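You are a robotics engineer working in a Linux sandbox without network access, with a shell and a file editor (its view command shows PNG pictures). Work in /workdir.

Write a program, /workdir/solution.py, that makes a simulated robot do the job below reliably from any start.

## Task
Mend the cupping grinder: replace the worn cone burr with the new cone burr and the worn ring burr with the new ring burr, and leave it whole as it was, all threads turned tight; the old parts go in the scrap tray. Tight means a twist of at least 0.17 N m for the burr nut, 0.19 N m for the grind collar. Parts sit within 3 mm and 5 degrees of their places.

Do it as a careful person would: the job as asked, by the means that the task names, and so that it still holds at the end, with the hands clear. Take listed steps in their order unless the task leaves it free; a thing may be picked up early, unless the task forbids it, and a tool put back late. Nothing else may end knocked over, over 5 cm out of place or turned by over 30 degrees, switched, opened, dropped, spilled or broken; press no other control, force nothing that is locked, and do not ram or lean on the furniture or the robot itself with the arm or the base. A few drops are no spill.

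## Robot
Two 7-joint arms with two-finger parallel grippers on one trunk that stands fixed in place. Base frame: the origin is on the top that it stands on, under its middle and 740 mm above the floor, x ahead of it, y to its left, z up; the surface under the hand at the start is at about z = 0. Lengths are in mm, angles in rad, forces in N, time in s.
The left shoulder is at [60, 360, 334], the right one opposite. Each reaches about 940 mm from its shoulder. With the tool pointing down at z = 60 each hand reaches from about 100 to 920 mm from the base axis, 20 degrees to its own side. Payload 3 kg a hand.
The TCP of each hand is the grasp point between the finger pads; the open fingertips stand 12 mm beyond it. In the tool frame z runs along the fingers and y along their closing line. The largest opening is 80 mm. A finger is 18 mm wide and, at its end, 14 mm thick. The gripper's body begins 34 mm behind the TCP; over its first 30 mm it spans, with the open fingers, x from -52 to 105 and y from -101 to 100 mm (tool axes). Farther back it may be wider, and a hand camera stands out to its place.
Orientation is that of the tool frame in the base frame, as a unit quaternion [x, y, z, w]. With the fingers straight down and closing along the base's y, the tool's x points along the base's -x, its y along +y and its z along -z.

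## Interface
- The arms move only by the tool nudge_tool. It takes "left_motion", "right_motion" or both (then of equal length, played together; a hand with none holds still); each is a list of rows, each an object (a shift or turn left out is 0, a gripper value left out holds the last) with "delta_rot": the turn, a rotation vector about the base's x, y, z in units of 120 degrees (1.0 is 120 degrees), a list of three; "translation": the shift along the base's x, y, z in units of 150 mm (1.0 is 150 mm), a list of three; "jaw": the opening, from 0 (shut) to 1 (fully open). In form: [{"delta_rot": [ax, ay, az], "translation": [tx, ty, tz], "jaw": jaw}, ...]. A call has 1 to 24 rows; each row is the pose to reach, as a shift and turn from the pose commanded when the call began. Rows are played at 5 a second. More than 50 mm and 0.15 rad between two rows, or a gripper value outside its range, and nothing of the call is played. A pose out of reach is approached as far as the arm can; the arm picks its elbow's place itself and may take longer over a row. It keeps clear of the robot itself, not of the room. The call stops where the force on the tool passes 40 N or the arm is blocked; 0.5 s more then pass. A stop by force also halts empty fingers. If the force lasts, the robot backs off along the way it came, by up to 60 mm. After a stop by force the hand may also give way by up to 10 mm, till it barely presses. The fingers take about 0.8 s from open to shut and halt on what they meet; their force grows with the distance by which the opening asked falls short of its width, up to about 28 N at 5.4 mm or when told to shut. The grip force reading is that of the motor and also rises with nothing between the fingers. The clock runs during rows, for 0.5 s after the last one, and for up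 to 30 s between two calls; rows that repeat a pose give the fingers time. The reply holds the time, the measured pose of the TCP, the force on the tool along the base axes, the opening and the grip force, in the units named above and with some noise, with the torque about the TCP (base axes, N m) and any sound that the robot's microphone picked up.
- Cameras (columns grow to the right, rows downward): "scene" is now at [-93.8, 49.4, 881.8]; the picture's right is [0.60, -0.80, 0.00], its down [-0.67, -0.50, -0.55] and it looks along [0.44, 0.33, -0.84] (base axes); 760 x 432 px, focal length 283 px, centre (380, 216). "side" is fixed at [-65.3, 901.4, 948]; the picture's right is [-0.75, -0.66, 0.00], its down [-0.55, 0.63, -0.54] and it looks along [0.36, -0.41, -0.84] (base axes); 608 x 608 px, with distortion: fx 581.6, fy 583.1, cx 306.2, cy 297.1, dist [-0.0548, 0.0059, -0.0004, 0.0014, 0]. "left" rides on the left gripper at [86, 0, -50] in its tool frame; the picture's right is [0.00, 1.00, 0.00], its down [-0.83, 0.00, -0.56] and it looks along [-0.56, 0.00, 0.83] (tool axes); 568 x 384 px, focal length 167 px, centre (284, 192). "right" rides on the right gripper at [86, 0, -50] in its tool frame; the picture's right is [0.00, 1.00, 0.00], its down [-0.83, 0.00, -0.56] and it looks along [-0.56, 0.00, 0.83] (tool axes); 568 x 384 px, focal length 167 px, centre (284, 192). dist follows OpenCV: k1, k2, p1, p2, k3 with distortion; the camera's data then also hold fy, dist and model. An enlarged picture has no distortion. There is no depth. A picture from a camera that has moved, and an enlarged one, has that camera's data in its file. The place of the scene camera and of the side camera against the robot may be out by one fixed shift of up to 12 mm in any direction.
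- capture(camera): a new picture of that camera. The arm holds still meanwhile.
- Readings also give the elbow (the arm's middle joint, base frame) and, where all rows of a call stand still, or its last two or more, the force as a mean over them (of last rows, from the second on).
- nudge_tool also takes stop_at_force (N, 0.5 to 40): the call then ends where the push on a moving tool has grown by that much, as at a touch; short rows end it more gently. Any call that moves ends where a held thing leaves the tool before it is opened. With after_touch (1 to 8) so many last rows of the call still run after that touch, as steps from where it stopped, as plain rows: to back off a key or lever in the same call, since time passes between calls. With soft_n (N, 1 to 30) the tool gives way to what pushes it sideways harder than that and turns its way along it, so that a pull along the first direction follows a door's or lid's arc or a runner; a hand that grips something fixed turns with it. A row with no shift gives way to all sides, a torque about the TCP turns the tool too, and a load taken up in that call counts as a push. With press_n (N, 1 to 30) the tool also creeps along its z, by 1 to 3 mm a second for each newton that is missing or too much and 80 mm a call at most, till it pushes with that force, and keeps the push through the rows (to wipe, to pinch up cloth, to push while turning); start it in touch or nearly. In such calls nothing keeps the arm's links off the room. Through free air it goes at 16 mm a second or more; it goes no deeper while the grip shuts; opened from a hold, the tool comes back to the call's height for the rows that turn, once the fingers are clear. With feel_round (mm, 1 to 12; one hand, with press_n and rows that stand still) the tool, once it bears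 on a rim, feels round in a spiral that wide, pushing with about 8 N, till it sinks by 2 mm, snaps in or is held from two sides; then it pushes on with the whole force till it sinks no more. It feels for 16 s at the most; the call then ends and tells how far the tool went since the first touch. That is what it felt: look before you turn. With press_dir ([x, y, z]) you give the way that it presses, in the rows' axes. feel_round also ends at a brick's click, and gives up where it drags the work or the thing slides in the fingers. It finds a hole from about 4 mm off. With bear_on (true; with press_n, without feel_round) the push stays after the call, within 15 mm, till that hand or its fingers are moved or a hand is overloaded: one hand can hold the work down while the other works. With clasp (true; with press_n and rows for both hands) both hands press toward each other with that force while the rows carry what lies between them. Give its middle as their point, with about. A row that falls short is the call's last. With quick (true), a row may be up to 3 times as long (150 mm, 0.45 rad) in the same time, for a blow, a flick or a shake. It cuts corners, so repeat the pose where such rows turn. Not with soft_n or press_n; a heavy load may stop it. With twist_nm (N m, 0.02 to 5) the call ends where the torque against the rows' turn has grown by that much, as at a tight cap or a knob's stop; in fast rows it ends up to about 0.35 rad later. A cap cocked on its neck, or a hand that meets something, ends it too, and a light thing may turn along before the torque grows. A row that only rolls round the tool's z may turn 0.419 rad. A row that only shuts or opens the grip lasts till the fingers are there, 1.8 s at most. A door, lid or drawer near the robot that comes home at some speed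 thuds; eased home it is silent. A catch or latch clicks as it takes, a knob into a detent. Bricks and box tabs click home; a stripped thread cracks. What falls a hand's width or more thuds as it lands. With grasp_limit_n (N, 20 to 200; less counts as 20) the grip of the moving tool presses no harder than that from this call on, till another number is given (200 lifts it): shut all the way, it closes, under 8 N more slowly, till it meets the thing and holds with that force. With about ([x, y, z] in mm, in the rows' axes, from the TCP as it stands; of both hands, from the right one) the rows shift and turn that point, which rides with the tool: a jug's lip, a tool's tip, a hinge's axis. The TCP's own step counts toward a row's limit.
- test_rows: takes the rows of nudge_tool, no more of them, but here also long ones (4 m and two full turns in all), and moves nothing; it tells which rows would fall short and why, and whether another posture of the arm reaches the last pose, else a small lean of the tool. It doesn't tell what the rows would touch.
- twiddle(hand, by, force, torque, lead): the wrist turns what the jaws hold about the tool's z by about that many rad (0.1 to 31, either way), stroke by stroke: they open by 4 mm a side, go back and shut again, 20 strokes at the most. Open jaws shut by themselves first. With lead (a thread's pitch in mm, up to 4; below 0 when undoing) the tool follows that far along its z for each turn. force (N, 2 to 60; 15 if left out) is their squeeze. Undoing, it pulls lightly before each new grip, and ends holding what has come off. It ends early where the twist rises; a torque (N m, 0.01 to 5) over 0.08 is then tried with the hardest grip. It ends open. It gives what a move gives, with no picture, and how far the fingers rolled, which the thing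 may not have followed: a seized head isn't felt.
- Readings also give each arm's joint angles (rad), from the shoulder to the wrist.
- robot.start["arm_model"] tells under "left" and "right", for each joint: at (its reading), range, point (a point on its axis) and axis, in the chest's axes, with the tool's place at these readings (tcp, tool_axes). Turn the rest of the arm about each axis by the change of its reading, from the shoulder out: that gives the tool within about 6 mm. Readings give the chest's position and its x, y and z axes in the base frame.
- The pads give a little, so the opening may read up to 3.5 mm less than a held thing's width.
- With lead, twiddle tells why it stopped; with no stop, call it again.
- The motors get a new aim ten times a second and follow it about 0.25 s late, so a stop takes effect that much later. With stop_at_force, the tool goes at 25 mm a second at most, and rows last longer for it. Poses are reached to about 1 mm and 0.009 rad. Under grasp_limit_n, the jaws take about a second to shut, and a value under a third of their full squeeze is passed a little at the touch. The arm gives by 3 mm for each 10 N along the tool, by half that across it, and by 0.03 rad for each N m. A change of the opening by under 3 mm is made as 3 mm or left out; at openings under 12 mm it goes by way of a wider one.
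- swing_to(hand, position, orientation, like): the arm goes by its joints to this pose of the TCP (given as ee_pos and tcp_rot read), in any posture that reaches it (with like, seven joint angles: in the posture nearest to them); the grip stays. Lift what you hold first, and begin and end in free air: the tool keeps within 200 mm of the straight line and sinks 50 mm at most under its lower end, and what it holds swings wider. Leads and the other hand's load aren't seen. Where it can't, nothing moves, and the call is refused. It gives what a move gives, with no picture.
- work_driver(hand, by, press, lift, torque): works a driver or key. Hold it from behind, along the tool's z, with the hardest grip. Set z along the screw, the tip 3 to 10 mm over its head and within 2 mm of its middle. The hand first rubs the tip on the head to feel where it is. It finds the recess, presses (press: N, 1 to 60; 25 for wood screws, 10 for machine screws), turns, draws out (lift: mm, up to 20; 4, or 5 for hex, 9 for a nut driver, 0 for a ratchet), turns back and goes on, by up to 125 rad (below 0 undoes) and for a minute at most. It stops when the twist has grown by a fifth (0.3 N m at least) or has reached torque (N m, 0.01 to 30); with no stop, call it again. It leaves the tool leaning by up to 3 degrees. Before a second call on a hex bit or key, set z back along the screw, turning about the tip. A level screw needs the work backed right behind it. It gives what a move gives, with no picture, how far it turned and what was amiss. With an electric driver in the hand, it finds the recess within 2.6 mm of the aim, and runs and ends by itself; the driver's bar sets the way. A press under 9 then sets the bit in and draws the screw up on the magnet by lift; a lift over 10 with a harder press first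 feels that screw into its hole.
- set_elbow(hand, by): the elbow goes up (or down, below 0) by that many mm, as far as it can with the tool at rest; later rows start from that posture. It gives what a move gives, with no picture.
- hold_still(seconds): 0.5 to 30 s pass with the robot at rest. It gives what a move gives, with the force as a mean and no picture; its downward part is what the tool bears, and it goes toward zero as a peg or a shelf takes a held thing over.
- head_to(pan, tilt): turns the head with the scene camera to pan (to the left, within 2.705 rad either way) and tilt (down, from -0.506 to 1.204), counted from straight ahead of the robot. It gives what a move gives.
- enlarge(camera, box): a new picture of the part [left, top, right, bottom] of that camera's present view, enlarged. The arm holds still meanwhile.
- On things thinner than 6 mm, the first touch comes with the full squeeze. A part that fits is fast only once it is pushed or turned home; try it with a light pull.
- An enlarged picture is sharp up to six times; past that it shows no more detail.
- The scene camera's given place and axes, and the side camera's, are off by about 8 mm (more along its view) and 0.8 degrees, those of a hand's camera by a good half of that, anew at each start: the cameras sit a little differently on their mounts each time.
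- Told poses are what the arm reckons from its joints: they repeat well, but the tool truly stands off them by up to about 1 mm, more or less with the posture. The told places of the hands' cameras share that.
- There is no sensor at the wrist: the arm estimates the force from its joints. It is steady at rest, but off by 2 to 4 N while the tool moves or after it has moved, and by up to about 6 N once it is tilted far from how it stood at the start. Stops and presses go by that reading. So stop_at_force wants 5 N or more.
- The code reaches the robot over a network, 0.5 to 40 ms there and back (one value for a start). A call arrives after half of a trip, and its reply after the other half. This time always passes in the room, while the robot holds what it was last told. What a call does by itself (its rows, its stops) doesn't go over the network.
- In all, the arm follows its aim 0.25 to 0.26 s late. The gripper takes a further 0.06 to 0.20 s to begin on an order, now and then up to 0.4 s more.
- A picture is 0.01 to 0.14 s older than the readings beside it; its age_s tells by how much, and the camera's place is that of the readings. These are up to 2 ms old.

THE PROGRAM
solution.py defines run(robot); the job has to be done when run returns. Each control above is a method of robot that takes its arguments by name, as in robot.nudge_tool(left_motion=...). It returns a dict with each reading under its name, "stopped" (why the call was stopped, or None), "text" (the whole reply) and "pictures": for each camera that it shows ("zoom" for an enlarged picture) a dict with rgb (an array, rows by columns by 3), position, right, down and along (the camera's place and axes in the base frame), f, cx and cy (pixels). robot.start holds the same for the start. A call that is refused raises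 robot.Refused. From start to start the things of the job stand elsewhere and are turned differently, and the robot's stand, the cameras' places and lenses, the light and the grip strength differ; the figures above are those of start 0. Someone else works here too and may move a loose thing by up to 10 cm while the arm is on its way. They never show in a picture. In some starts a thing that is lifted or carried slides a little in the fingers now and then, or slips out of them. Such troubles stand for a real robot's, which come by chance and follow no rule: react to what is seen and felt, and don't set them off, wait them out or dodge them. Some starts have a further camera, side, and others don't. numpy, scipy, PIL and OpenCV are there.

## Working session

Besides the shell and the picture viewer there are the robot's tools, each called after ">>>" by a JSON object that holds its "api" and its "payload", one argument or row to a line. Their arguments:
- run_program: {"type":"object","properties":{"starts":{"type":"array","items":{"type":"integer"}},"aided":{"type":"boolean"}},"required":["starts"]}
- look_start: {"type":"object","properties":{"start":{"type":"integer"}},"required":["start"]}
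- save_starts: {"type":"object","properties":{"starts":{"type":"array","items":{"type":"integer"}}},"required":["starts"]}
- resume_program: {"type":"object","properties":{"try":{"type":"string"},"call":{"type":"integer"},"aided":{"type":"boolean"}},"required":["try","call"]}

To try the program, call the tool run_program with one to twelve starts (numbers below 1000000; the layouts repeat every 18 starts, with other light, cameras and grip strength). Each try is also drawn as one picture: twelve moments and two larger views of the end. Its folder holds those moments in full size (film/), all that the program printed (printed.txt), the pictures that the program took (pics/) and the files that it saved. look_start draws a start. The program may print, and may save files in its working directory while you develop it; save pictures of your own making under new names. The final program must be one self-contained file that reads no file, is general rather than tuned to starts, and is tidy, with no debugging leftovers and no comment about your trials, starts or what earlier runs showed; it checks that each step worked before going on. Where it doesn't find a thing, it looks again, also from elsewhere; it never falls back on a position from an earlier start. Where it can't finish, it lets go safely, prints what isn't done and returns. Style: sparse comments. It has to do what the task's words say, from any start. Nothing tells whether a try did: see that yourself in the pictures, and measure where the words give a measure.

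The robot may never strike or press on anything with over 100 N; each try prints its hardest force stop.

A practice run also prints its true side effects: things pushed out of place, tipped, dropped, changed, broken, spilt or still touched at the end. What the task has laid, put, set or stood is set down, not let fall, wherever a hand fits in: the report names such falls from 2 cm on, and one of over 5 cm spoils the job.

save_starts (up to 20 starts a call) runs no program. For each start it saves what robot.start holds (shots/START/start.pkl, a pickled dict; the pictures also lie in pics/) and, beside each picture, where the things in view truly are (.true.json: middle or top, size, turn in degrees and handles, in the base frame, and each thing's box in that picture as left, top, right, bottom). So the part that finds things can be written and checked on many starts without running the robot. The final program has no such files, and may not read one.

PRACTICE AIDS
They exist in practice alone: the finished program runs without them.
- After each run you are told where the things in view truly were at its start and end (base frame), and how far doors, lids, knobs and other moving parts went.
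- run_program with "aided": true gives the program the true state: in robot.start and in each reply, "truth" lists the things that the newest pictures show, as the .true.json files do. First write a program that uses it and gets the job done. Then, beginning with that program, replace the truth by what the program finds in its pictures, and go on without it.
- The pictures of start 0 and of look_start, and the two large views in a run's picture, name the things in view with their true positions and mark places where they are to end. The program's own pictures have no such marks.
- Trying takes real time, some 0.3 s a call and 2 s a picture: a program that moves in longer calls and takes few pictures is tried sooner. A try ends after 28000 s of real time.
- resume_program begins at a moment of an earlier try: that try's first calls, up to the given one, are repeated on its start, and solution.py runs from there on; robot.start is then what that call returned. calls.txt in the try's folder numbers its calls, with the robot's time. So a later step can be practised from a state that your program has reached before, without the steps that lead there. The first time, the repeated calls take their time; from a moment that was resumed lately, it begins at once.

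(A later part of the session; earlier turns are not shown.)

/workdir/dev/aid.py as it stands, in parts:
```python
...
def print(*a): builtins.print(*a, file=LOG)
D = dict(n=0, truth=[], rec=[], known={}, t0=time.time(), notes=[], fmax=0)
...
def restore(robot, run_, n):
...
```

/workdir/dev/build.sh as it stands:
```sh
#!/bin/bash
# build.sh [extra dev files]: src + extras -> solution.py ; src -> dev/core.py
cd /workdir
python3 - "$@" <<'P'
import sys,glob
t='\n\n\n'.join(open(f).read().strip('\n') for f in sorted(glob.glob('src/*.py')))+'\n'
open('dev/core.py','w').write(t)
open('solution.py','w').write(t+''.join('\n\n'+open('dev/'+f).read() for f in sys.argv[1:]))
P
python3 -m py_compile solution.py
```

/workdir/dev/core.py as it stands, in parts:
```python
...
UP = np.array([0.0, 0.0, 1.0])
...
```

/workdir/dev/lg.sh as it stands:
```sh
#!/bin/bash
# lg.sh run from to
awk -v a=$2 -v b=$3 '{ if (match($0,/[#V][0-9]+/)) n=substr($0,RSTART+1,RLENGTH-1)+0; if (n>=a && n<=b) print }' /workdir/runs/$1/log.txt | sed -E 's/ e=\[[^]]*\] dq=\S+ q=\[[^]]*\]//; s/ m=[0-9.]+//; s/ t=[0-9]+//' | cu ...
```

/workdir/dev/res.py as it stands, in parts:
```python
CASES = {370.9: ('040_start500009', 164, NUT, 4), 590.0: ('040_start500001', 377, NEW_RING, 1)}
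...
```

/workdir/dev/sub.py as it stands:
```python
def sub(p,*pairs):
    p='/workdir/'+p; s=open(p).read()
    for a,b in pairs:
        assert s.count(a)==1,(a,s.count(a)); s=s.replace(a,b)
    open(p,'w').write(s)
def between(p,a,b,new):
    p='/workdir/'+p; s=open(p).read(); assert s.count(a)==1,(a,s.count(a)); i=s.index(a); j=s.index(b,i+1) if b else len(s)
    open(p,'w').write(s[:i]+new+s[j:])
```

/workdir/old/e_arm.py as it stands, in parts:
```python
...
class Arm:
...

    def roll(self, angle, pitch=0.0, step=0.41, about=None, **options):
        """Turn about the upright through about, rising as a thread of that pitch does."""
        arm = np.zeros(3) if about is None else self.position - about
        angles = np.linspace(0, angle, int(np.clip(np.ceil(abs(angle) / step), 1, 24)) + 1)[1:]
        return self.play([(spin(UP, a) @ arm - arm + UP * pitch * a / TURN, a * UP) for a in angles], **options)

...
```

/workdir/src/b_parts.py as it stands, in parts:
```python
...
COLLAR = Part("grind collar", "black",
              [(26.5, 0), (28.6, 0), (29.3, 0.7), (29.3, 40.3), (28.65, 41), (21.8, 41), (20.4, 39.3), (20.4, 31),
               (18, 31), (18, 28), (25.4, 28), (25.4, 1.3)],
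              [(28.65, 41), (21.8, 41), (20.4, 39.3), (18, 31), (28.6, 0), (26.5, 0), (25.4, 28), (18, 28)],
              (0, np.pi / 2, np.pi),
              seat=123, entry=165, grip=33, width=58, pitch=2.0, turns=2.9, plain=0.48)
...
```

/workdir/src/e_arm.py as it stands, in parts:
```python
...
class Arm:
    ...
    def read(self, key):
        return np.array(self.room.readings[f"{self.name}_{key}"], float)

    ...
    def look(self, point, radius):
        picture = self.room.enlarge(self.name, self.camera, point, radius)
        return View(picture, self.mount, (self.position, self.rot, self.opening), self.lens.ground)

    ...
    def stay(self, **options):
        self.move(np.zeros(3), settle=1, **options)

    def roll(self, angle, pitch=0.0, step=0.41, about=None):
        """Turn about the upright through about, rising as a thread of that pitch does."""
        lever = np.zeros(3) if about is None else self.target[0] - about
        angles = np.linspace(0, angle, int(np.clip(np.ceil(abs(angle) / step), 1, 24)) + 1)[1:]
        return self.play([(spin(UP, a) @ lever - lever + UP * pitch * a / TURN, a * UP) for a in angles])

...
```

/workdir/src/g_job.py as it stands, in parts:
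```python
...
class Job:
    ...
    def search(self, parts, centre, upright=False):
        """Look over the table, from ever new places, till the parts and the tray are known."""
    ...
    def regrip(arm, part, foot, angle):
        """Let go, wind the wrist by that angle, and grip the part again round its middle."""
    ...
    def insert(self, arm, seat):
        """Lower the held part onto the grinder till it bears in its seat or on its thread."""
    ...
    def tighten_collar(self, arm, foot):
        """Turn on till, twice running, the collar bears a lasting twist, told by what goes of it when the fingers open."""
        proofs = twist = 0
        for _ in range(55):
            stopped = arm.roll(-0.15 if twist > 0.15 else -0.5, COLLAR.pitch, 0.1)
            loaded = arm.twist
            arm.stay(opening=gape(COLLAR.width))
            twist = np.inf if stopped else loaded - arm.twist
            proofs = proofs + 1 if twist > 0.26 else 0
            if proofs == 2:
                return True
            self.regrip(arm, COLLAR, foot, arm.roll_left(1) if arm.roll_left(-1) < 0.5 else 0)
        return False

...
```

```bash
cd /workdir; for a in "500001 456 470" "500025 433 447" "500036 420 433"; do set -- $a; echo == $1; dev/lg.sh 045_start$1 $2 $3 260 | sed -E 's/STOP stopped in row//; s/the commanded.*//; s/ tilt=\S+//' | cut -c1-150; done
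```

```text
== 500001
  #456 r n2 d=[0.0 0.0 0.0] rz=0.00 jaw=0 p=[356.8 99.3 155.6] yaw=2.86 F=[1.4 -2.3 -0.4] Tz=-0.02 o=58.8 g=46  
  #457 r n5 d=[0.0 0.0 -0.2] rz=-0.50 p=[356.6 98.9 155.5] yaw=2.36 F=[-3.1 -5.9 1.9] Tz=0.12 o=58.8 g=45  
  #458 r n2 d=[0.0 0.0 0.0] rz=0.00 jaw=72 p=[356.6 98.9 155.4] yaw=2.36 F=[0.5 -0.6 0.4] Tz=0.09 o=71.7 g=0  
  #459 r n1 d=[0.0 0.0 0.2] rz=0.00 p=[357.1 100.3 156.1] yaw=2.36 F=[0.2 -0.1 0.2] Tz=-0.04 o=71.7 g=0  
  #460 r n2 d=[0.0 0.0 0.0] rz=0.00 jaw=0 p=[356.0 99.4 155.9] yaw=2.36 F=[-2.2 -4.4 2.1] Tz=-0.08 o=58.8 g=44  
  #461 r n5 d=[0.0 0.0 -0.2] rz=-0.50 p=[355.8 99.3 155.8] yaw=1.88 F=[-1.6 -5.9 1.7] Tz=0.28 o=58.8 g=45  
  #462 r n2 d=[0.0 0.0 0.0] rz=0.00 jaw=72 p=[355.8 99.3 155.7] yaw=1.88 F=[-0.4 -1.1 -0.1] Tz=-0.03 o=71.7 g=0  
  #463 r n1 d=[0.0 0.0 0.2] rz=0.01 p=[356.8 99.5 155.8] yaw=1.88 F=[-0.9 -0.9 -0.1] Tz=-0.06 o=71.7 g=0  
  #464 r n2 d=[0.0 0.0 0.0] rz=0.00 jaw=0 p=[355.8 99.8 155.6] yaw=1.88 F=[-4.1 -3.3 0.6] Tz=-0.04 o=58.8 g=45  
  #465 r n2 d=[0.0 0.0 -0.0] rz=-0.15 p=[355.6 100.6 155.7] yaw=1.81 F=[-2.3 -1.0 0.0] Tz=0.06 o=58.5 g=45  2 (right hand): the force on the tool pass
  #466 r n2 d=[0.0 0.0 0.0] rz=0.00 jaw=72 p=[355.6 100.5 155.6] yaw=1.81 F=[-1.6 -1.4 -0.2] Tz=-0.01 o=71.7 g=0  
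  #467 r n2 d=[0.0 0.0 0.0] rz=0.00 jaw=80 p=[355.6 100.5 155.6] yaw=1.81 F=[-1.6 -1.4 -0.1] Tz=0.00 o=79.5 g=0  
  #468 r n4 d=[0.2 0.3 50.0] rz=0.00 p=[355.1 100.7 205.6] yaw=1.81 F=[0.4 0.0 0.4] Tz=-0.15 o=79.5 g=0  
  V469 grind collar n=1 half=18 s=0.60/0.35000000000000003 got=[356.5 99.5 144.0] truth=[356.0 100.0 144.0] yaw=73 tilt=0 err=[0.5 -0.5 0.0]
install ['bean hopper'] #469 real=1435 cpu=67
take ['bean hopper', ''] #469 real=1435 cpu=67
  #470 r swing p=[414.6 258.4 126.3] yaw=1.05 F=[-0.1 0.9 -0.6] Tz=0.10 o=79.5 g=0  
== 500025
  #433 r n2 d=[0.0 0.0 0.0] rz=0.00 jaw=0 p=[307.0 49.1 155.9] yaw=2.87 F=[-0.9 -2.7 2.0] Tz=-0.04 o=57.6 g=43  
  #434 r n5 d=[0.0 0.0 -0.2] rz=-0.50 p=[306.8 48.8 155.8] yaw=2.37 F=[0.4 -5.8 1.1] Tz=0.00 o=57.6 g=42  
  #435 r n2 d=[0.0 0.0 0.0] rz=0.00 jaw=72 p=[306.7 48.8 155.7] yaw=2.37 F=[0.8 -1.2 -0.3] Tz=-0.02 o=71.8 g=0  
  #436 r n1 d=[0.0 0.0 0.2] rz=-0.00 p=[306.8 49.8 155.8] yaw=2.37 F=[-0.5 -0.2 -0.3] Tz=0.02 o=71.8 g=0  
  #437 r n2 d=[0.0 0.0 0.0] rz=0.00 jaw=0 p=[306.5 49.3 156.3] yaw=2.37 F=[-4.8 -3.1 1.7] Tz=-0.03 o=57.6 g=43  
  #438 r n5 d=[0.0 0.0 -0.2] rz=-0.50 p=[306.4 49.3 156.1] yaw=1.88 F=[-3.8 -5.6 0.4] Tz=0.31 o=57.6 g=43  
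  #439 r n2 d=[0.0 0.0 0.0] rz=0.00 jaw=72 p=[306.4 49.3 156.0] yaw=1.88 F=[0.3 -1.8 -1.0] Tz=0.04 o=71.8 g=0  
  #440 r n1 d=[0.0 0.0 0.2] rz=0.01 p=[306.3 50.2 156.2] yaw=1.88 F=[0.4 -2.1 -1.0] Tz=0.01 o=71.8 g=0  
  #441 r n2 d=[0.0 0.0 0.0] rz=0.00 jaw=0 p=[306.1 49.9 156.0] yaw=1.88 F=[-2.4 -3.1 1.1] Tz=-0.01 o=57.6 g=43  
  #442 r n2 d=[0.0 0.0 -0.0] rz=-0.15 p=[305.8 50.5 155.9] yaw=1.82 F=[0.5 0.2 0.3] Tz=0.00 o=58.1 g=43  2 (right hand): the force on the tool passed 
  #443 r n2 d=[0.0 0.0 0.0] rz=0.00 jaw=72 p=[305.8 50.4 155.8] yaw=1.82 F=[0.8 0.2 0.3] Tz=-0.11 o=72.0 g=0  
  #444 r n2 d=[0.0 0.0 0.0] rz=0.00 jaw=80 p=[305.8 50.4 155.8] yaw=1.82 F=[0.8 0.1 0.3] Tz=-0.11 o=79.9 g=0  
  #445 r n4 d=[0.3 0.2 50.0] rz=0.00 p=[306.0 50.4 206.4] yaw=1.82 F=[0.2 0.4 -2.1] Tz=-0.15 o=79.9 g=0  
  V446 grind collar n=1 half=18 s=0.58/0.35000000000000003 got=[306.8 49.1 144.4] truth=[306.0 50.0 144.0] yaw=-5 tilt=0 err=[0.8 -0.9 0.4]
install ['bean hopper'] #446 real=1380 cpu=64
take ['bean hopper', ''] #446 real=1380 cpu=64
  #447 r swing p=[451.4 -330.6 176.9] yaw=1.57 F=[-0.2 0.3 1.7] Tz=-0.09 o=79.9 g=0  
== 500036
  #420 l n5 d=[0.0 0.0 -0.2] rz=-0.50 p=[356.1 50.4 156.0] yaw=-1.01 F=[-3.0 -1.4 2.8] Tz=0.07 o=58.1 g=43  
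  #421 l n2 d=[0.0 0.0 0.0] rz=0.00 jaw=72 p=[356.1 50.4 155.9] yaw=-1.01 F=[-0.5 1.7 2.5] Tz=0.03 o=72.1 g=0  
  #422 l n1 d=[0.0 0.0 0.2] rz=-0.00 p=[357.1 51.4 155.8] yaw=-1.01 F=[-0.3 1.3 2.6] Tz=0.00 o=72.1 g=0  
  #423 l n2 d=[0.0 0.0 0.0] rz=0.00 jaw=0 p=[355.9 50.7 155.9] yaw=-1.01 F=[-3.3 -1.6 2.4] Tz=0.08 o=58.1 g=43  
  #424 l n5 d=[0.0 0.0 -0.2] rz=-0.50 p=[355.8 50.7 155.7] yaw=-1.50 F=[-4.0 0.0 1.7] Tz=0.41 o=58.1 g=43  
  #425 l n2 d=[0.0 0.0 0.0] rz=0.00 jaw=72 p=[355.8 50.7 155.7] yaw=-1.50 F=[0.1 0.7 1.1] Tz=0.08 o=72.1 g=0  
  #426 l n1 d=[0.0 0.0 0.2] rz=0.01 p=[356.9 50.7 155.6] yaw=-1.50 F=[-0.1 0.8 1.2] Tz=0.09 o=72.1 g=0  
  #427 l n2 d=[0.0 0.0 0.0] rz=0.00 jaw=0 p=[356.0 50.8 156.3] yaw=-1.50 F=[-2.7 0.5 1.3] Tz=0.08 o=58.1 g=43  
  #428 l n2 d=[0.0 0.0 -0.0] rz=-0.15 p=[356.0 50.6 156.4] yaw=-1.57 F=[-1.1 0.4 1.1] Tz=0.06 o=58.6 g=43  2 (left hand): the force on the tool passed
  #429 l n2 d=[0.0 0.0 0.0] rz=0.00 jaw=72 p=[356.0 50.7 156.4] yaw=-1.57 F=[-0.1 0.6 0.8] Tz=-0.01 o=72.6 g=0  
  #430 l n2 d=[0.0 0.0 0.0] rz=0.00 jaw=80 p=[356.0 50.7 156.3] yaw=-1.57 F=[-0.4 0.4 0.5] Tz=0.00 o=79.9 g=0  
  #431 l n4 d=[0.0 -0.1 50.0] rz=0.00 p=[355.5 50.9 206.9] yaw=-1.57 F=[-1.0 0.4 0.2] Tz=-0.05 o=79.9 g=0  
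  V432 grind collar n=1 half=18 s=0.64/0.35000000000000003 got=[356.4 51.6 144.3] truth=[356.0 50.0 144.0] yaw=51 tilt=0 err=[0.4 1.6 0.3]
install ['bean hopper'] #432 real=1257 cpu=63
take ['bean hopper', ''] #432 real=1257 cpu=63
  #433 l swing p=[355.2 51.2 257.0] yaw=-1.57 F=[-0.8 1.5 1.0] Tz=0.06 o=79.9 g=0  
```

```bash
cd /workdir; cat dev/res.py dev/sv.py | head -40; for s in 500001 500025 500036 500016 500026 500009; do grep -E "^install \['grind|^tighten_collar" runs/045_start$s/log.txt | tr '\n' ' '; grep -E "jaw=0 " runs/045_start$s/log.txt | tail -3 | head -1 | grep -o " g=[0-9]*"; done
```

```text
CASES = {370.9: ('040_start500009', 164, NUT, 4), 590.0: ('040_start500001', 377, NEW_RING, 1)}
def main(robot):
    RUN, STATE, PART, count = CASES[min(CASES, key=lambda t: abs(t - robot.start['time']))]
    job = restore(robot, RUN, STATE); r = job.room
    for a in r.arms: a.target = a.position, a.rot
    r.active = min(r.arms, key=lambda a: -abs(a.joints - a.parked).max())
    job.survey = lambda: None
    r.poses.pop(PART, None)
    last = r.active.position
    r.active.let_go()
    job.find_again(PART, last)
    job.steps = job.steps[:count]
    job.work()
_survey = Job.survey
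def survey(self):
    _survey(self); self.steps.clear(); r = self.room; K = D['known']
    e = [norm((r.poses[p].foot - K[p.name]['centre'])[:2]) for p in (NEW_CONE, NEW_RING)] + [norm((r.axis - K['hopper lid']['centre'])[:2]), norm((r.tray.foot - K['scrap tray']['top'])[:2]) if 'top' in K['scrap tray'] else norm((r.tray.foot - K['scrap tray']['centre'])[:2])]
    builtins.print('ERR', f1(e), 'leaflet', r.leaflet is not None, 'mounts', [a.mount is not None for a in r.arms], 'clutter', len(r.clutter.data), end=' ')
Job.survey = survey
install ['grind collar'] #405 real=1250 cpu=63 tighten_collar ['right', '[356.2 99.9 123.0]'] #444 real=1381 cpu=66  g=45
install ['grind collar'] #386 real=1208 cpu=60 tighten_collar ['right', '[306.4 49.9 123.0]'] #421 real=1323 cpu=64  g=43
install ['grind collar'] #372 real=1095 cpu=59 tighten_collar ['left', '[356.5 51.1 123.0]'] #407 real=1205 cpu=63  g=43
install ['grind collar'] #414 real=1180 cpu=66 tighten_collar ['right', '[355.5 -1.0 123.0]'] #450 real=1282 cpu=69  g=42
install ['grind collar'] #388 real=1122 cpu=66 tighten_collar ['right', '[356.1 99.5 123.0]'] #423 real=1224 cpu=69  g=21
install ['grind collar'] #440 real=1299 cpu=78 tighten_collar ['right', '[356.5 99.7 123.0]'] #475 real=1410 cpu=81  g=44
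```

```bash
cd /workdir; python3 - <<'E'
import sys,re; sys.path.insert(0,'dev')
from sub import *
sub('src/e_arm.py',
("def roll(self, angle, pitch=0.0, step=0.41, about=None):","def roll(self, angle, pitch=0.0, step=0.41, about=None, **options):"),
("a * UP) for a in angles])","a * UP) for a in angles], **options)"))
sub('src/g_job.py',
("COLLAR.pitch, 0.1)","COLLAR.pitch, 0.03, twist_nm=0.45)"))
C={}
for s in ('500001','500025','500036','500026','500016','500037'):
    t=open(f'runs/045_start{s}/log.txt').read()
    st=int(re.search(r"install \['grind collar'\] #(\d+)",t)[1]); m=re.search(r"tighten_collar \['(\w+)', '\[(.*)\]'\] #(\d+)",t)
    tm=float(re.search(rf"#{m[3]} t=(\d+)",t)[1])
    calls=[l.split() for l in open(f'runs/045_start{s}/calls.txt') if l[0].isdigit() or l[0]==' ']
    k=min(calls,key=lambda l:abs(float(l[1])-tm))
    C[float(k[1])]=(f'045_start{s}',st,m[1],list(map(float,m[2].split()))); print(s,m[3],tm,k)
open('dev/res.py','w').write(f'''CASES = {C}
def main(robot):
    RUN, STATE, name, foot = CASES[min(CASES, key=lambda t: abs(t - robot.start['time']))]
    job = restore(robot, RUN, STATE); r = job.room; foot = np.array(foot)
    for a in r.arms: a.target = a.position, a.rot
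    arm = r.active = r.arms[name == 'right']
    def yaw():
        arm.look(foot, 60); return D['known']['grind collar']['yaw']
    job.regrip(arm, COLLAR, foot, 0)
    builtins.print(job.tighten_collar(arm, foot), yaw(), end=' ')
    job.regrip(arm, COLLAR, foot, 0); arm.roll(-0.12, 0, 0.03); a = arm.twist; arm.stay(opening=72); builtins.print('probe %.2f' % (a - arm.twist), yaw(), end=' ')
''')
E
dev/build.sh aid.py res.py
```

```text
500001 444 678.0 ['444', '677.5', 's', 'nudge_tool']
500025 421 645.0 ['421', '644.9', 's', 'nudge_tool']
500036 407 630.0 ['407', '629.7', 's', 'nudge_tool']
500026 423 635.0 ['423', '634.6', 's', 'nudge_tool']
500016 450 684.0 ['450', '684.5', 's', 'nudge_tool']
500037 449 674.0 ['449', '674.2', 's', 'nudge_tool']
```

>>> {"api": "resume_program", "payload": {
  "try": "045_start500001",
  "call": 444,
  "aided": true
}}

```text
start 500001: the program ran to its end; ended at 729 s after 32 calls; force stops 0; side effects: none; picture: runs/046_start500001/film.png
truly, at the start (base frame, mm): new cone burr middle [238.0, 259.0, 11.0], turned 115.0 degrees; new ring burr middle [215.0, 436.0, 11.0], turned 36.0 degrees; bean hopper middle [356.0, 100.0, 196.0], turned -90.0 degrees; hopper lid middle [356.0, 100.0, 245.0], turned -90.0 degrees; grind collar middle [356.0, 100.0, 144.0], turned -90.0 degrees; scrap tray top [288.0, -199.0, 4.0], turned -98.0 degrees; grinder leaflet middle [587.0, -20.0, 133.0], turned -94.0 degrees
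truly, at the end (base frame, mm): new cone burr middle [356.0, 100.0, 140.0], turned 99.0 degrees; new ring burr middle [357.0, 100.0, 140.0], turned 89.0 degrees; bean hopper middle [376.0, 280.0, 42.0], turned -90.0 degrees; hopper lid middle [197.0, -19.0, 14.0], turned -30.0 degrees; burr nut middle [356.0, 100.0, 158.0], turned 59.0 degrees; grind collar middle [356.0, 100.0, 144.0], turned 73.0 degrees; worn cone burr middle [292.0, -168.0, 15.0], turned -45.0 degrees; worn ring burr middle [283.0, -221.0, 15.0], turned 26.0 degrees; scrap tray top [288.0, -199.0, 4.0], turned -98.0 degrees; grinder leaflet middle [587.0, -20.0, 133.0], turned -94.0 degrees; scrap tray middle [288.0, -199.0, 11.0], turned -98.0 degrees
True 73.0 probe 0.31 73.0 437 calls, real 1813 #430 stopped in row 3 (right hand): the torque grew by the amount asked; the commanded pose is
```

>>> {"api": "resume_program", "payload": {
  "try": "045_start500026",
  "call": 423,
  "aided": true
}}

```text
start 500026: the program ran to its end; ended at 684 s after 32 calls; force stops 0; side effects: none; picture: runs/047_start500026/film.png
truly, at the start (base frame, mm): new cone burr middle [454.0, 126.0, 11.0], turned -130.0 degrees; new ring burr middle [311.0, 246.0, 11.0], turned 123.0 degrees; bean hopper middle [356.0, 100.0, 196.0], turned -90.0 degrees; hopper lid middle [356.0, 100.0, 245.0], turned -90.0 degrees; grind collar middle [356.0, 100.0, 144.0], turned -90.0 degrees; scrap tray top [342.0, -199.0, 4.0], turned -114.0 degrees; grinder leaflet middle [622.0, 138.0, 133.0], turned -97.0 degrees
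truly, at the end (base frame, mm): new cone burr middle [356.0, 100.0, 140.0], turned -145.0 degrees; new ring burr middle [356.0, 100.0, 140.0], turned 89.0 degrees; bean hopper middle [216.0, -59.0, 42.0], turned 46.0 degrees; hopper lid middle [157.0, 100.0, 14.0], turned -120.0 degrees; burr nut middle [356.0, 100.0, 158.0], turned -140.0 degrees; grind collar middle [356.0, 100.0, 144.0], turned 16.0 degrees; worn cone burr middle [331.0, -228.0, 15.0], turned 135.0 degrees; worn ring burr middle [354.0, -179.0, 15.0], turned -105.0 degrees; scrap tray top [342.0, -199.0, 4.0], turned -114.0 degrees; grinder leaflet middle [622.0, 138.0, 133.0], turned -97.0 degrees; scrap tray middle [342.0, -199.0, 11.0], turned -114.0 degrees
True 16.0 probe 0.58 16.0 420 calls, real 933 #413 stopped in row 3 (right hand): the torque grew by the amount asked; the commanded pose is
```

```bash
cd /workdir; for r in 046_start500001 047_start500026; do grep -E "rz=-0\.[1-9]|jaw=72" runs/$r/log.txt | sed -E 's/ d=\[[^]]*\]//; s/ p=\[[^]]*\]//; s/ tilt=\S+//; s/ m=[0-9.]+//' | cut -c1-130 | tail -10; echo; done
```

```text
  #418 t=701 r n17 rz=-0.50 twist=0.45 yaw=2.87 F=[-0.1 -1.6 -0.3] Tz=-0.11 o=58.8 g=45  
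  #419 t=702 r n2 rz=0.00 jaw=72 yaw=2.87 F=[-0.4 -1.0 -0.3] Tz=-0.09 o=71.7 g=0  
  #422 t=708 r n17 rz=-0.50 twist=0.45 yaw=2.37 F=[0.6 -2.9 1.6] Tz=0.03 o=58.8 g=45  
  #423 t=709 r n2 rz=0.00 jaw=72 yaw=2.37 F=[0.4 -0.1 0.7] Tz=0.06 o=71.7 g=0  
  #426 t=718 r n17 rz=-0.50 twist=0.45 yaw=1.88 F=[-1.5 -3.3 0.9] Tz=0.39 o=58.8 g=45  
  #427 t=719 r n2 rz=0.00 jaw=72 yaw=1.87 F=[0.2 -0.5 -0.1] Tz=0.00 o=71.7 g=0  
  #430 t=722 r n5 rz=-0.15 twist=0.45 yaw=1.81 F=[0.4 -0.7 0.3] Tz=0.06 o=58.5 g=44 STOP stopped in row 3 (right hand): the torque
  #431 t=723 r n2 rz=0.00 jaw=72 yaw=1.81 F=[0.9 -0.5 0.4] Tz=0.00 o=71.7 g=0  
  #435 t=727 r n4 rz=-0.12 yaw=1.71 F=[-1.1 7.1 0.5] Tz=0.31 o=58.2 g=43  
  #436 t=729 r n2 rz=0.00 jaw=72 yaw=1.71 F=[0.5 0.4 0.7] Tz=0.00 o=72.0 g=0  

  #401 t=657 r n17 rz=-0.50 twist=0.45 yaw=2.91 F=[0.3 -0.4 0.9] Tz=0.00 o=58.0 g=21  
  #402 t=658 r n2 rz=0.00 jaw=72 yaw=2.91 F=[0.4 0.0 0.9] Tz=0.03 o=72.0 g=0  
  #405 t=664 r n17 rz=-0.50 twist=0.45 yaw=2.41 F=[-1.9 0.8 1.2] Tz=0.03 o=58.0 g=21  
  #406 t=666 r n2 rz=0.00 jaw=72 yaw=2.41 F=[-1.6 0.6 1.2] Tz=0.05 o=72.0 g=0  
  #409 t=674 r n17 rz=-0.50 twist=0.45 yaw=1.93 F=[-0.9 2.9 0.8] Tz=0.35 o=57.8 g=20  
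  #410 t=675 r n2 rz=0.00 jaw=72 yaw=1.91 F=[0.3 0.6 0.9] Tz=-0.02 o=71.8 g=0  
  #413 t=678 r n5 rz=-0.15 twist=0.45 yaw=1.85 F=[0.8 -0.5 0.9] Tz=0.06 o=57.8 g=21 STOP stopped in row 3 (right hand): the torque
  #414 t=679 r n2 rz=0.00 jaw=72 yaw=1.85 F=[0.9 -0.5 0.7] Tz=0.02 o=71.8 g=0  
  #418 t=683 r n4 rz=-0.12 yaw=1.74 F=[1.7 2.1 1.2] Tz=0.57 o=58.7 g=21  
  #419 t=684 r n2 rz=0.00 jaw=72 yaw=1.73 F=[0.3 -0.3 1.9] Tz=-0.01 o=71.6 g=0  
```

```bash
cd /workdir; ls; cat dev/build.sh; wc -l src/*; ls -d tries/* 2>/dev/null | tail -5
```

```text
__pycache__
dev
old
pics
runs
shots
solution.py
src
start0
#!/bin/bash
# build.sh [extra dev files]: src + extras -> solution.py ; src -> dev/core.py
cd /workdir
python3 - "$@" <<'P'
import sys,glob
t='\n\n\n'.join(open(f).read().strip('\n') for f in sorted(glob.glob('src/*.py')))+'\n'
open('dev/core.py','w').write(t)
open('solution.py','w').write(t+''.join('\n\n'+open('dev/'+f).read() for f in sys.argv[1:]))
P
python3 -m py_compile solution.py
   95 src/a_head.py
  147 src/b_parts.py
  306 src/c_vision.py
  116 src/d_kin.py
  252 src/e_arm.py
  173 src/f_room.py
  573 src/g_job.py
 1662 total
```

```bash
cd /workdir; cat src/a_head.py src/b_parts.py
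```

```text
"""Replace both burrs of the cupping grinder.

The grinder is taken apart from the top, the worn burrs go to the scrap tray and the
parts are fitted in the order of the leaflet. All parts are round, so each is found
by matching its outline in the pictures. Lengths are in mm, angles in rad.
"""
import copy
from contextlib import suppress
from dataclasses import dataclass, field
from functools import partial
from itertools import islice, product
from operator import itemgetter

import cv2
import numpy as np
from scipy.ndimage import gaussian_filter1d
from scipy.optimize import least_squares
from scipy.sparse.csgraph import dijkstra
from scipy.spatial import KDTree
from scipy.spatial.transform import Rotation

TURN = 2 * np.pi
UP = np.array([0.0, 0.0, 1.0])


class Trouble(Exception):
    """A step did not work."""


class OutOfReach(Trouble):
    """The arm cannot get there."""


# ---------------------------------------------------------------- geometry

def norm(v):
    return np.linalg.norm(v, axis=-1)


def unit(v):
    return v / np.maximum(norm(v), 1e-12)[..., None]


def dot(a, b):
    return (a * b).sum(-1)


def wrap(angle, period=TURN):
    return (angle + period / 2) % period - period / 2


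def spin(axis, angle):
    return Rotation.from_rotvec(np.asarray(angle, float)[..., None] * axis).as_matrix()


def turn_of(rot):
    return Rotation.from_matrix(rot).as_rotvec()


def swivel(u, v):
    """The smallest rotation that takes direction u to v."""
    return Rotation.align_vectors(v, u)[0].as_matrix()


def angle_between(u, v):
    return np.arccos(np.clip(dot(u, v), -1, 1))


def angle_about(w, u, v):
    return np.arctan2(dot(np.cross(u, v), w), dot(u, v) - dot(u, w) * dot(v, w))


def heading(angle):
    angle = np.asarray(angle, float)
    return np.stack([np.cos(angle), np.sin(angle), 0 * angle], -1)


def at_height(point, z):
    return np.array([point[0], point[1], z], float)


def grid(centre, radius, step):
    ticks = np.arange(-(radius // step), radius // step + 1) * step
    return centre + np.stack(np.meshgrid(ticks, ticks, [0.0], indexing="ij"), -1)[:, :, 0]


def tool_down(yaw, lean=0.0):
    """Tool frame with the fingers down, leaning about their closing line."""
    return spin(UP, yaw) @ np.diag([-1.0, 1.0, -1.0]) @ spin(np.array([0.0, 1.0, 0.0]), lean)


def yaw_of(rot):
    return np.arctan2(-rot[0, 1], rot[1, 1])


# ---------------------------------------------------------------- parts

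# Least and most (brightness, red over green, green over blue) against the camera's usual colour.
TINTS = {"steel": ((0.33, 0.80, 0.70), (9.0, 1.17, 1.25)), "rust": ((0.08, 1.11, 0.95), (0.95, 1.65, 1.55)),
         "brass": ((0.22, 0.98, 1.35), (9.0, 1.70, 9.00)), "black": ((0.00, 0.85, 0.80), (0.55, 1.17, 1.22)),
         "dark": ((0.00, 0.93, 0.82), (0.8, 1.45, 1.40)), "amber": ((0.22, 1.01, 0.97), (1.20, 1.50, 1.50))}


@dataclass(eq=False)
class Part:
    name: str
    colour: str
    profile: list       # section through the part as (radius, height), anticlockwise
    rims: list          # circles that show as edges, the plainest first
    rests: tuple        # tilts at which it lies still
    seat: float         # height of its foot on the finished grinder
    entry: float        # height of its foot where it meets what it fits onto
    grip: float         # height of the TCP over its foot
    width: float        # between the fingers
    wall: float = 0.0   # radius of the wall to pinch, if too wide for the jaws
    pitch: float = 0.0
    turns: float = 0.0  # from the thread's start to its seat, at the least
    lugs: bool = False
    twofaced: bool = False  # looks the same either way up
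    plain: float = 0.52  # share of its outline that must show for it to count as found

    def __post_init__(self):
        self.section = np.array(self.profile, float)
        self.radius, self.height = self.section.max(0)
        self.face, self.sole = self.rims[0][1], self.section[1, 0]
        self.size = np.hypot(self.radius, self.height / 2)
        self.worn = self.colour == "rust"
        self.body = np.zeros((int(self.height * 10) + 12, int(self.radius * 10) + 12), np.uint8)
        cv2.fillPoly(self.body, [np.round(self.section * 10 + [0, 5]).astype(np.int32)], 1)
        self.body = cv2.erode(self.body, np.ones((5, 5), np.uint8))
        out, runs = heading(np.arange(24) * TURN / 24), np.roll(self.section, -1, 0) - self.section
        bands = [(*(start + share * run), *unit(run)) for start, run in zip(self.section, runs) if norm(run) > 2.5
                 for share in (0.3, 0.7)]
        self.skin = np.concatenate([(r * out + z * UP, dz * out - dr * UP) for r, z, dr, dz in bands], 1)   # points, normals

    def contains(self, points):
        row = np.clip(points[..., 2] * 10 + 5.5, 0, self.body.shape[0] - 1).astype(int)
        col = np.clip(norm(points[..., :2]) * 10 + 0.5, 0, self.body.shape[1] - 1).astype(int)
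        return self.body[row, col] > 0

    def extent(self, tilt):
        """How far it reaches from its foot along a line at that angle to its axis."""
        return (self.section @ [abs(np.sin(tilt)), np.cos(tilt)]).max()

    def middle(self, pose):
        return pose.foot + pose.axis * self.height / 2

    def under(self, pose):
        """The point of the floor that it rests on, under its middle."""
        return at_height(self.middle(pose), pose.foot[2] - self.extent(np.pi - pose.tilt))

    def set_on(self, pose, place):
        return pose.shifted(place - self.under(pose))

    def resting(self, place, tilts):
        """The poses in which it may lie at place."""
        return [self.set_on(Pose(np.zeros(3), UP * np.cos(tilt) + way * np.sin(tilt), np.cross(UP, way)), place)
                for tilt in tilts for way in heading(np.arange(32 if np.sin(tilt) > 0.01 else 1) * TURN / 32)]

    def flipped(self, pose):
        return Pose(pose.foot + self.height * pose.axis, -pose.axis, pose.lug)

    def hold(self, pose, rot=None):
        """The point that the pads take it at, its width there and the radius of the wall, if that is pinched."""
        if rot is not None and abs(rot[:, 1] @ pose.axis) > 0.2:
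            slant = angle_between(rot[:, 1], pose.axis)
            return self.middle(pose) + max(self.radius - 13, 0) * UP, self.extent(slant) + self.extent(np.pi - slant), 0.0
        height = min(self.grip, self.height - 3)
        if pose.tilt > 2.4:
            return pose.foot + (self.height - height) * pose.axis, 2 * self.sole, 0.0
        return pose.foot + height * pose.axis, self.width, self.wall


def cone_burr(name, colour):
    return Part(name, colour, [(4.3, 0), (13.5, 0), (14.4, 1.8), (9, 10.7), (9, 22), (4.3, 22)],
                [(9, 22), (4.3, 22), (14.4, 1.8), (9, 10.7), (13.5, 0), (4.3, 0)], (0, 1.83, np.pi),
                seat=129, entry=162, grip=24.5, width=18)


def ring_burr(name, colour):
    return Part(name, colour, [(16.35, 0), (20.85, 0), (22, 1.2), (22, 22), (16.9, 22), (13.4, 11)],
                [(22, 22), (16.9, 22), (20.85, 0), (16.35, 0), (13.4, 11)], (0, np.pi / 2, np.pi),
                seat=129, entry=165, grip=24.5, width=43.6, lugs=True)


NEW_CONE, WORN_CONE = cone_burr("new cone burr", "steel"), cone_burr("worn cone burr", "rust")
NEW_RING, WORN_RING = ring_burr("new ring burr", "steel"), ring_burr("worn ring burr", "rust")
NUT = Part("burr nut", "brass", [(4.3, 0), (10.6, 0), (11.1, 0.6), (11.1, 13.4), (10.6, 14), (4.3, 14)],
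           [(10.6, 14), (4.3, 14), (10.6, 0), (4.3, 0)], (0, np.pi / 2, np.pi),
           seat=151, entry=162, grip=13.5, width=22, pitch=1.25, turns=5.9, twofaced=True, plain=0.6)
COLLAR = Part("grind collar", "black",
              [(26.5, 0), (28.6, 0), (29.3, 0.7), (29.3, 40.3), (28.65, 41), (21.8, 41), (20.4, 39.3), (20.4, 31),
               (18, 31), (18, 28), (25.4, 28), (25.4, 1.3)],
              [(28.65, 41), (21.8, 41), (20.4, 39.3), (18, 31), (28.6, 0), (26.5, 0), (25.4, 28), (18, 28)],
              (0, np.pi / 2, np.pi),
              seat=123, entry=165, grip=33, width=58, pitch=2.0, turns=2.9, plain=0.48)
HOPPER = Part("bean hopper", "amber",
              [(16.5, 0), (19.5, 0), (19.5, 28), (45, 57.5), (45, 84.3), (42, 84.3), (42, 57.5), (16.5, 28.5)],
              [(45, 84.3), (42, 84.3), (45, 57.5), (16.5, 28.5), (19.5, 0)], (0, 1.15, np.pi),
              seat=154, entry=165, grip=77, width=3, wall=43.5, plain=0.42)
LID = Part("hopper lid", "dark", [(0, 0), (40.5, 0), (40.5, 7), (46, 7), (46, 10), (11.1, 12.4), (11.1, 26.3), (9.8, 28), (0, 28)],
           [(45.9, 10), (11.1, 12.4), (11.1, 26.3), (45.8, 7)], (0,),
           seat=231, entry=238, grip=25.5, width=22, plain=0.6)

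TAKE_OFF = (LID, HOPPER, COLLAR, WORN_RING, NUT, WORN_CONE)
PUT_ON = (NEW_CONE, NUT, NEW_RING, COLLAR, HOPPER, LID)
LUG_EDGES = np.array([[(25.1, 3.75, 9.5), (25.1, -3.75, 9.5)]]
                     + [[(25.1, side, 9.5), end] for side in (3.75, -3.75) for end in ((21.9, side, 9.5), (25.1, side, 3.5))])
TRAY_SIZE, TRAY_FLOOR, TRAY_RIM = np.array([124.0, 94.0]), 4.0, 22.0
LEAFLET_WIDTH, LEAFLET_HEIGHT, LEAFLET_LEAN = 422.0, 306.0, 0.52


@dataclass
class Pose:
    """Where a part is: the middle of its foot, its axis and, for a ring burr, its lugs' line."""
    foot: np.ndarray
    axis: np.ndarray = field(default_factory=UP.copy)
    lug: np.ndarray = field(default_factory=lambda: heading(0.0))

    def moved(self, rot, shift):
        return Pose(rot @ self.foot + shift, rot @ self.axis, rot @ self.lug)

    def shifted(self, shift):
        return Pose(self.foot + shift, self.axis, self.lug)

    @property
    def frame(self):
        side = np.cross(self.axis, self.lug)
        side = unit(side if norm(side) > 0.1 else np.cross(self.axis, UP))
        return np.column_stack([np.cross(side, self.axis), side, self.axis])

    @property
    def tilt(self):
        return angle_between(self.axis, UP)

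    @property
    def askew(self):
        return np.sin(self.tilt) > 0.14

    @property
    def on_grinder(self):
        return self.foot[2] > 100
```

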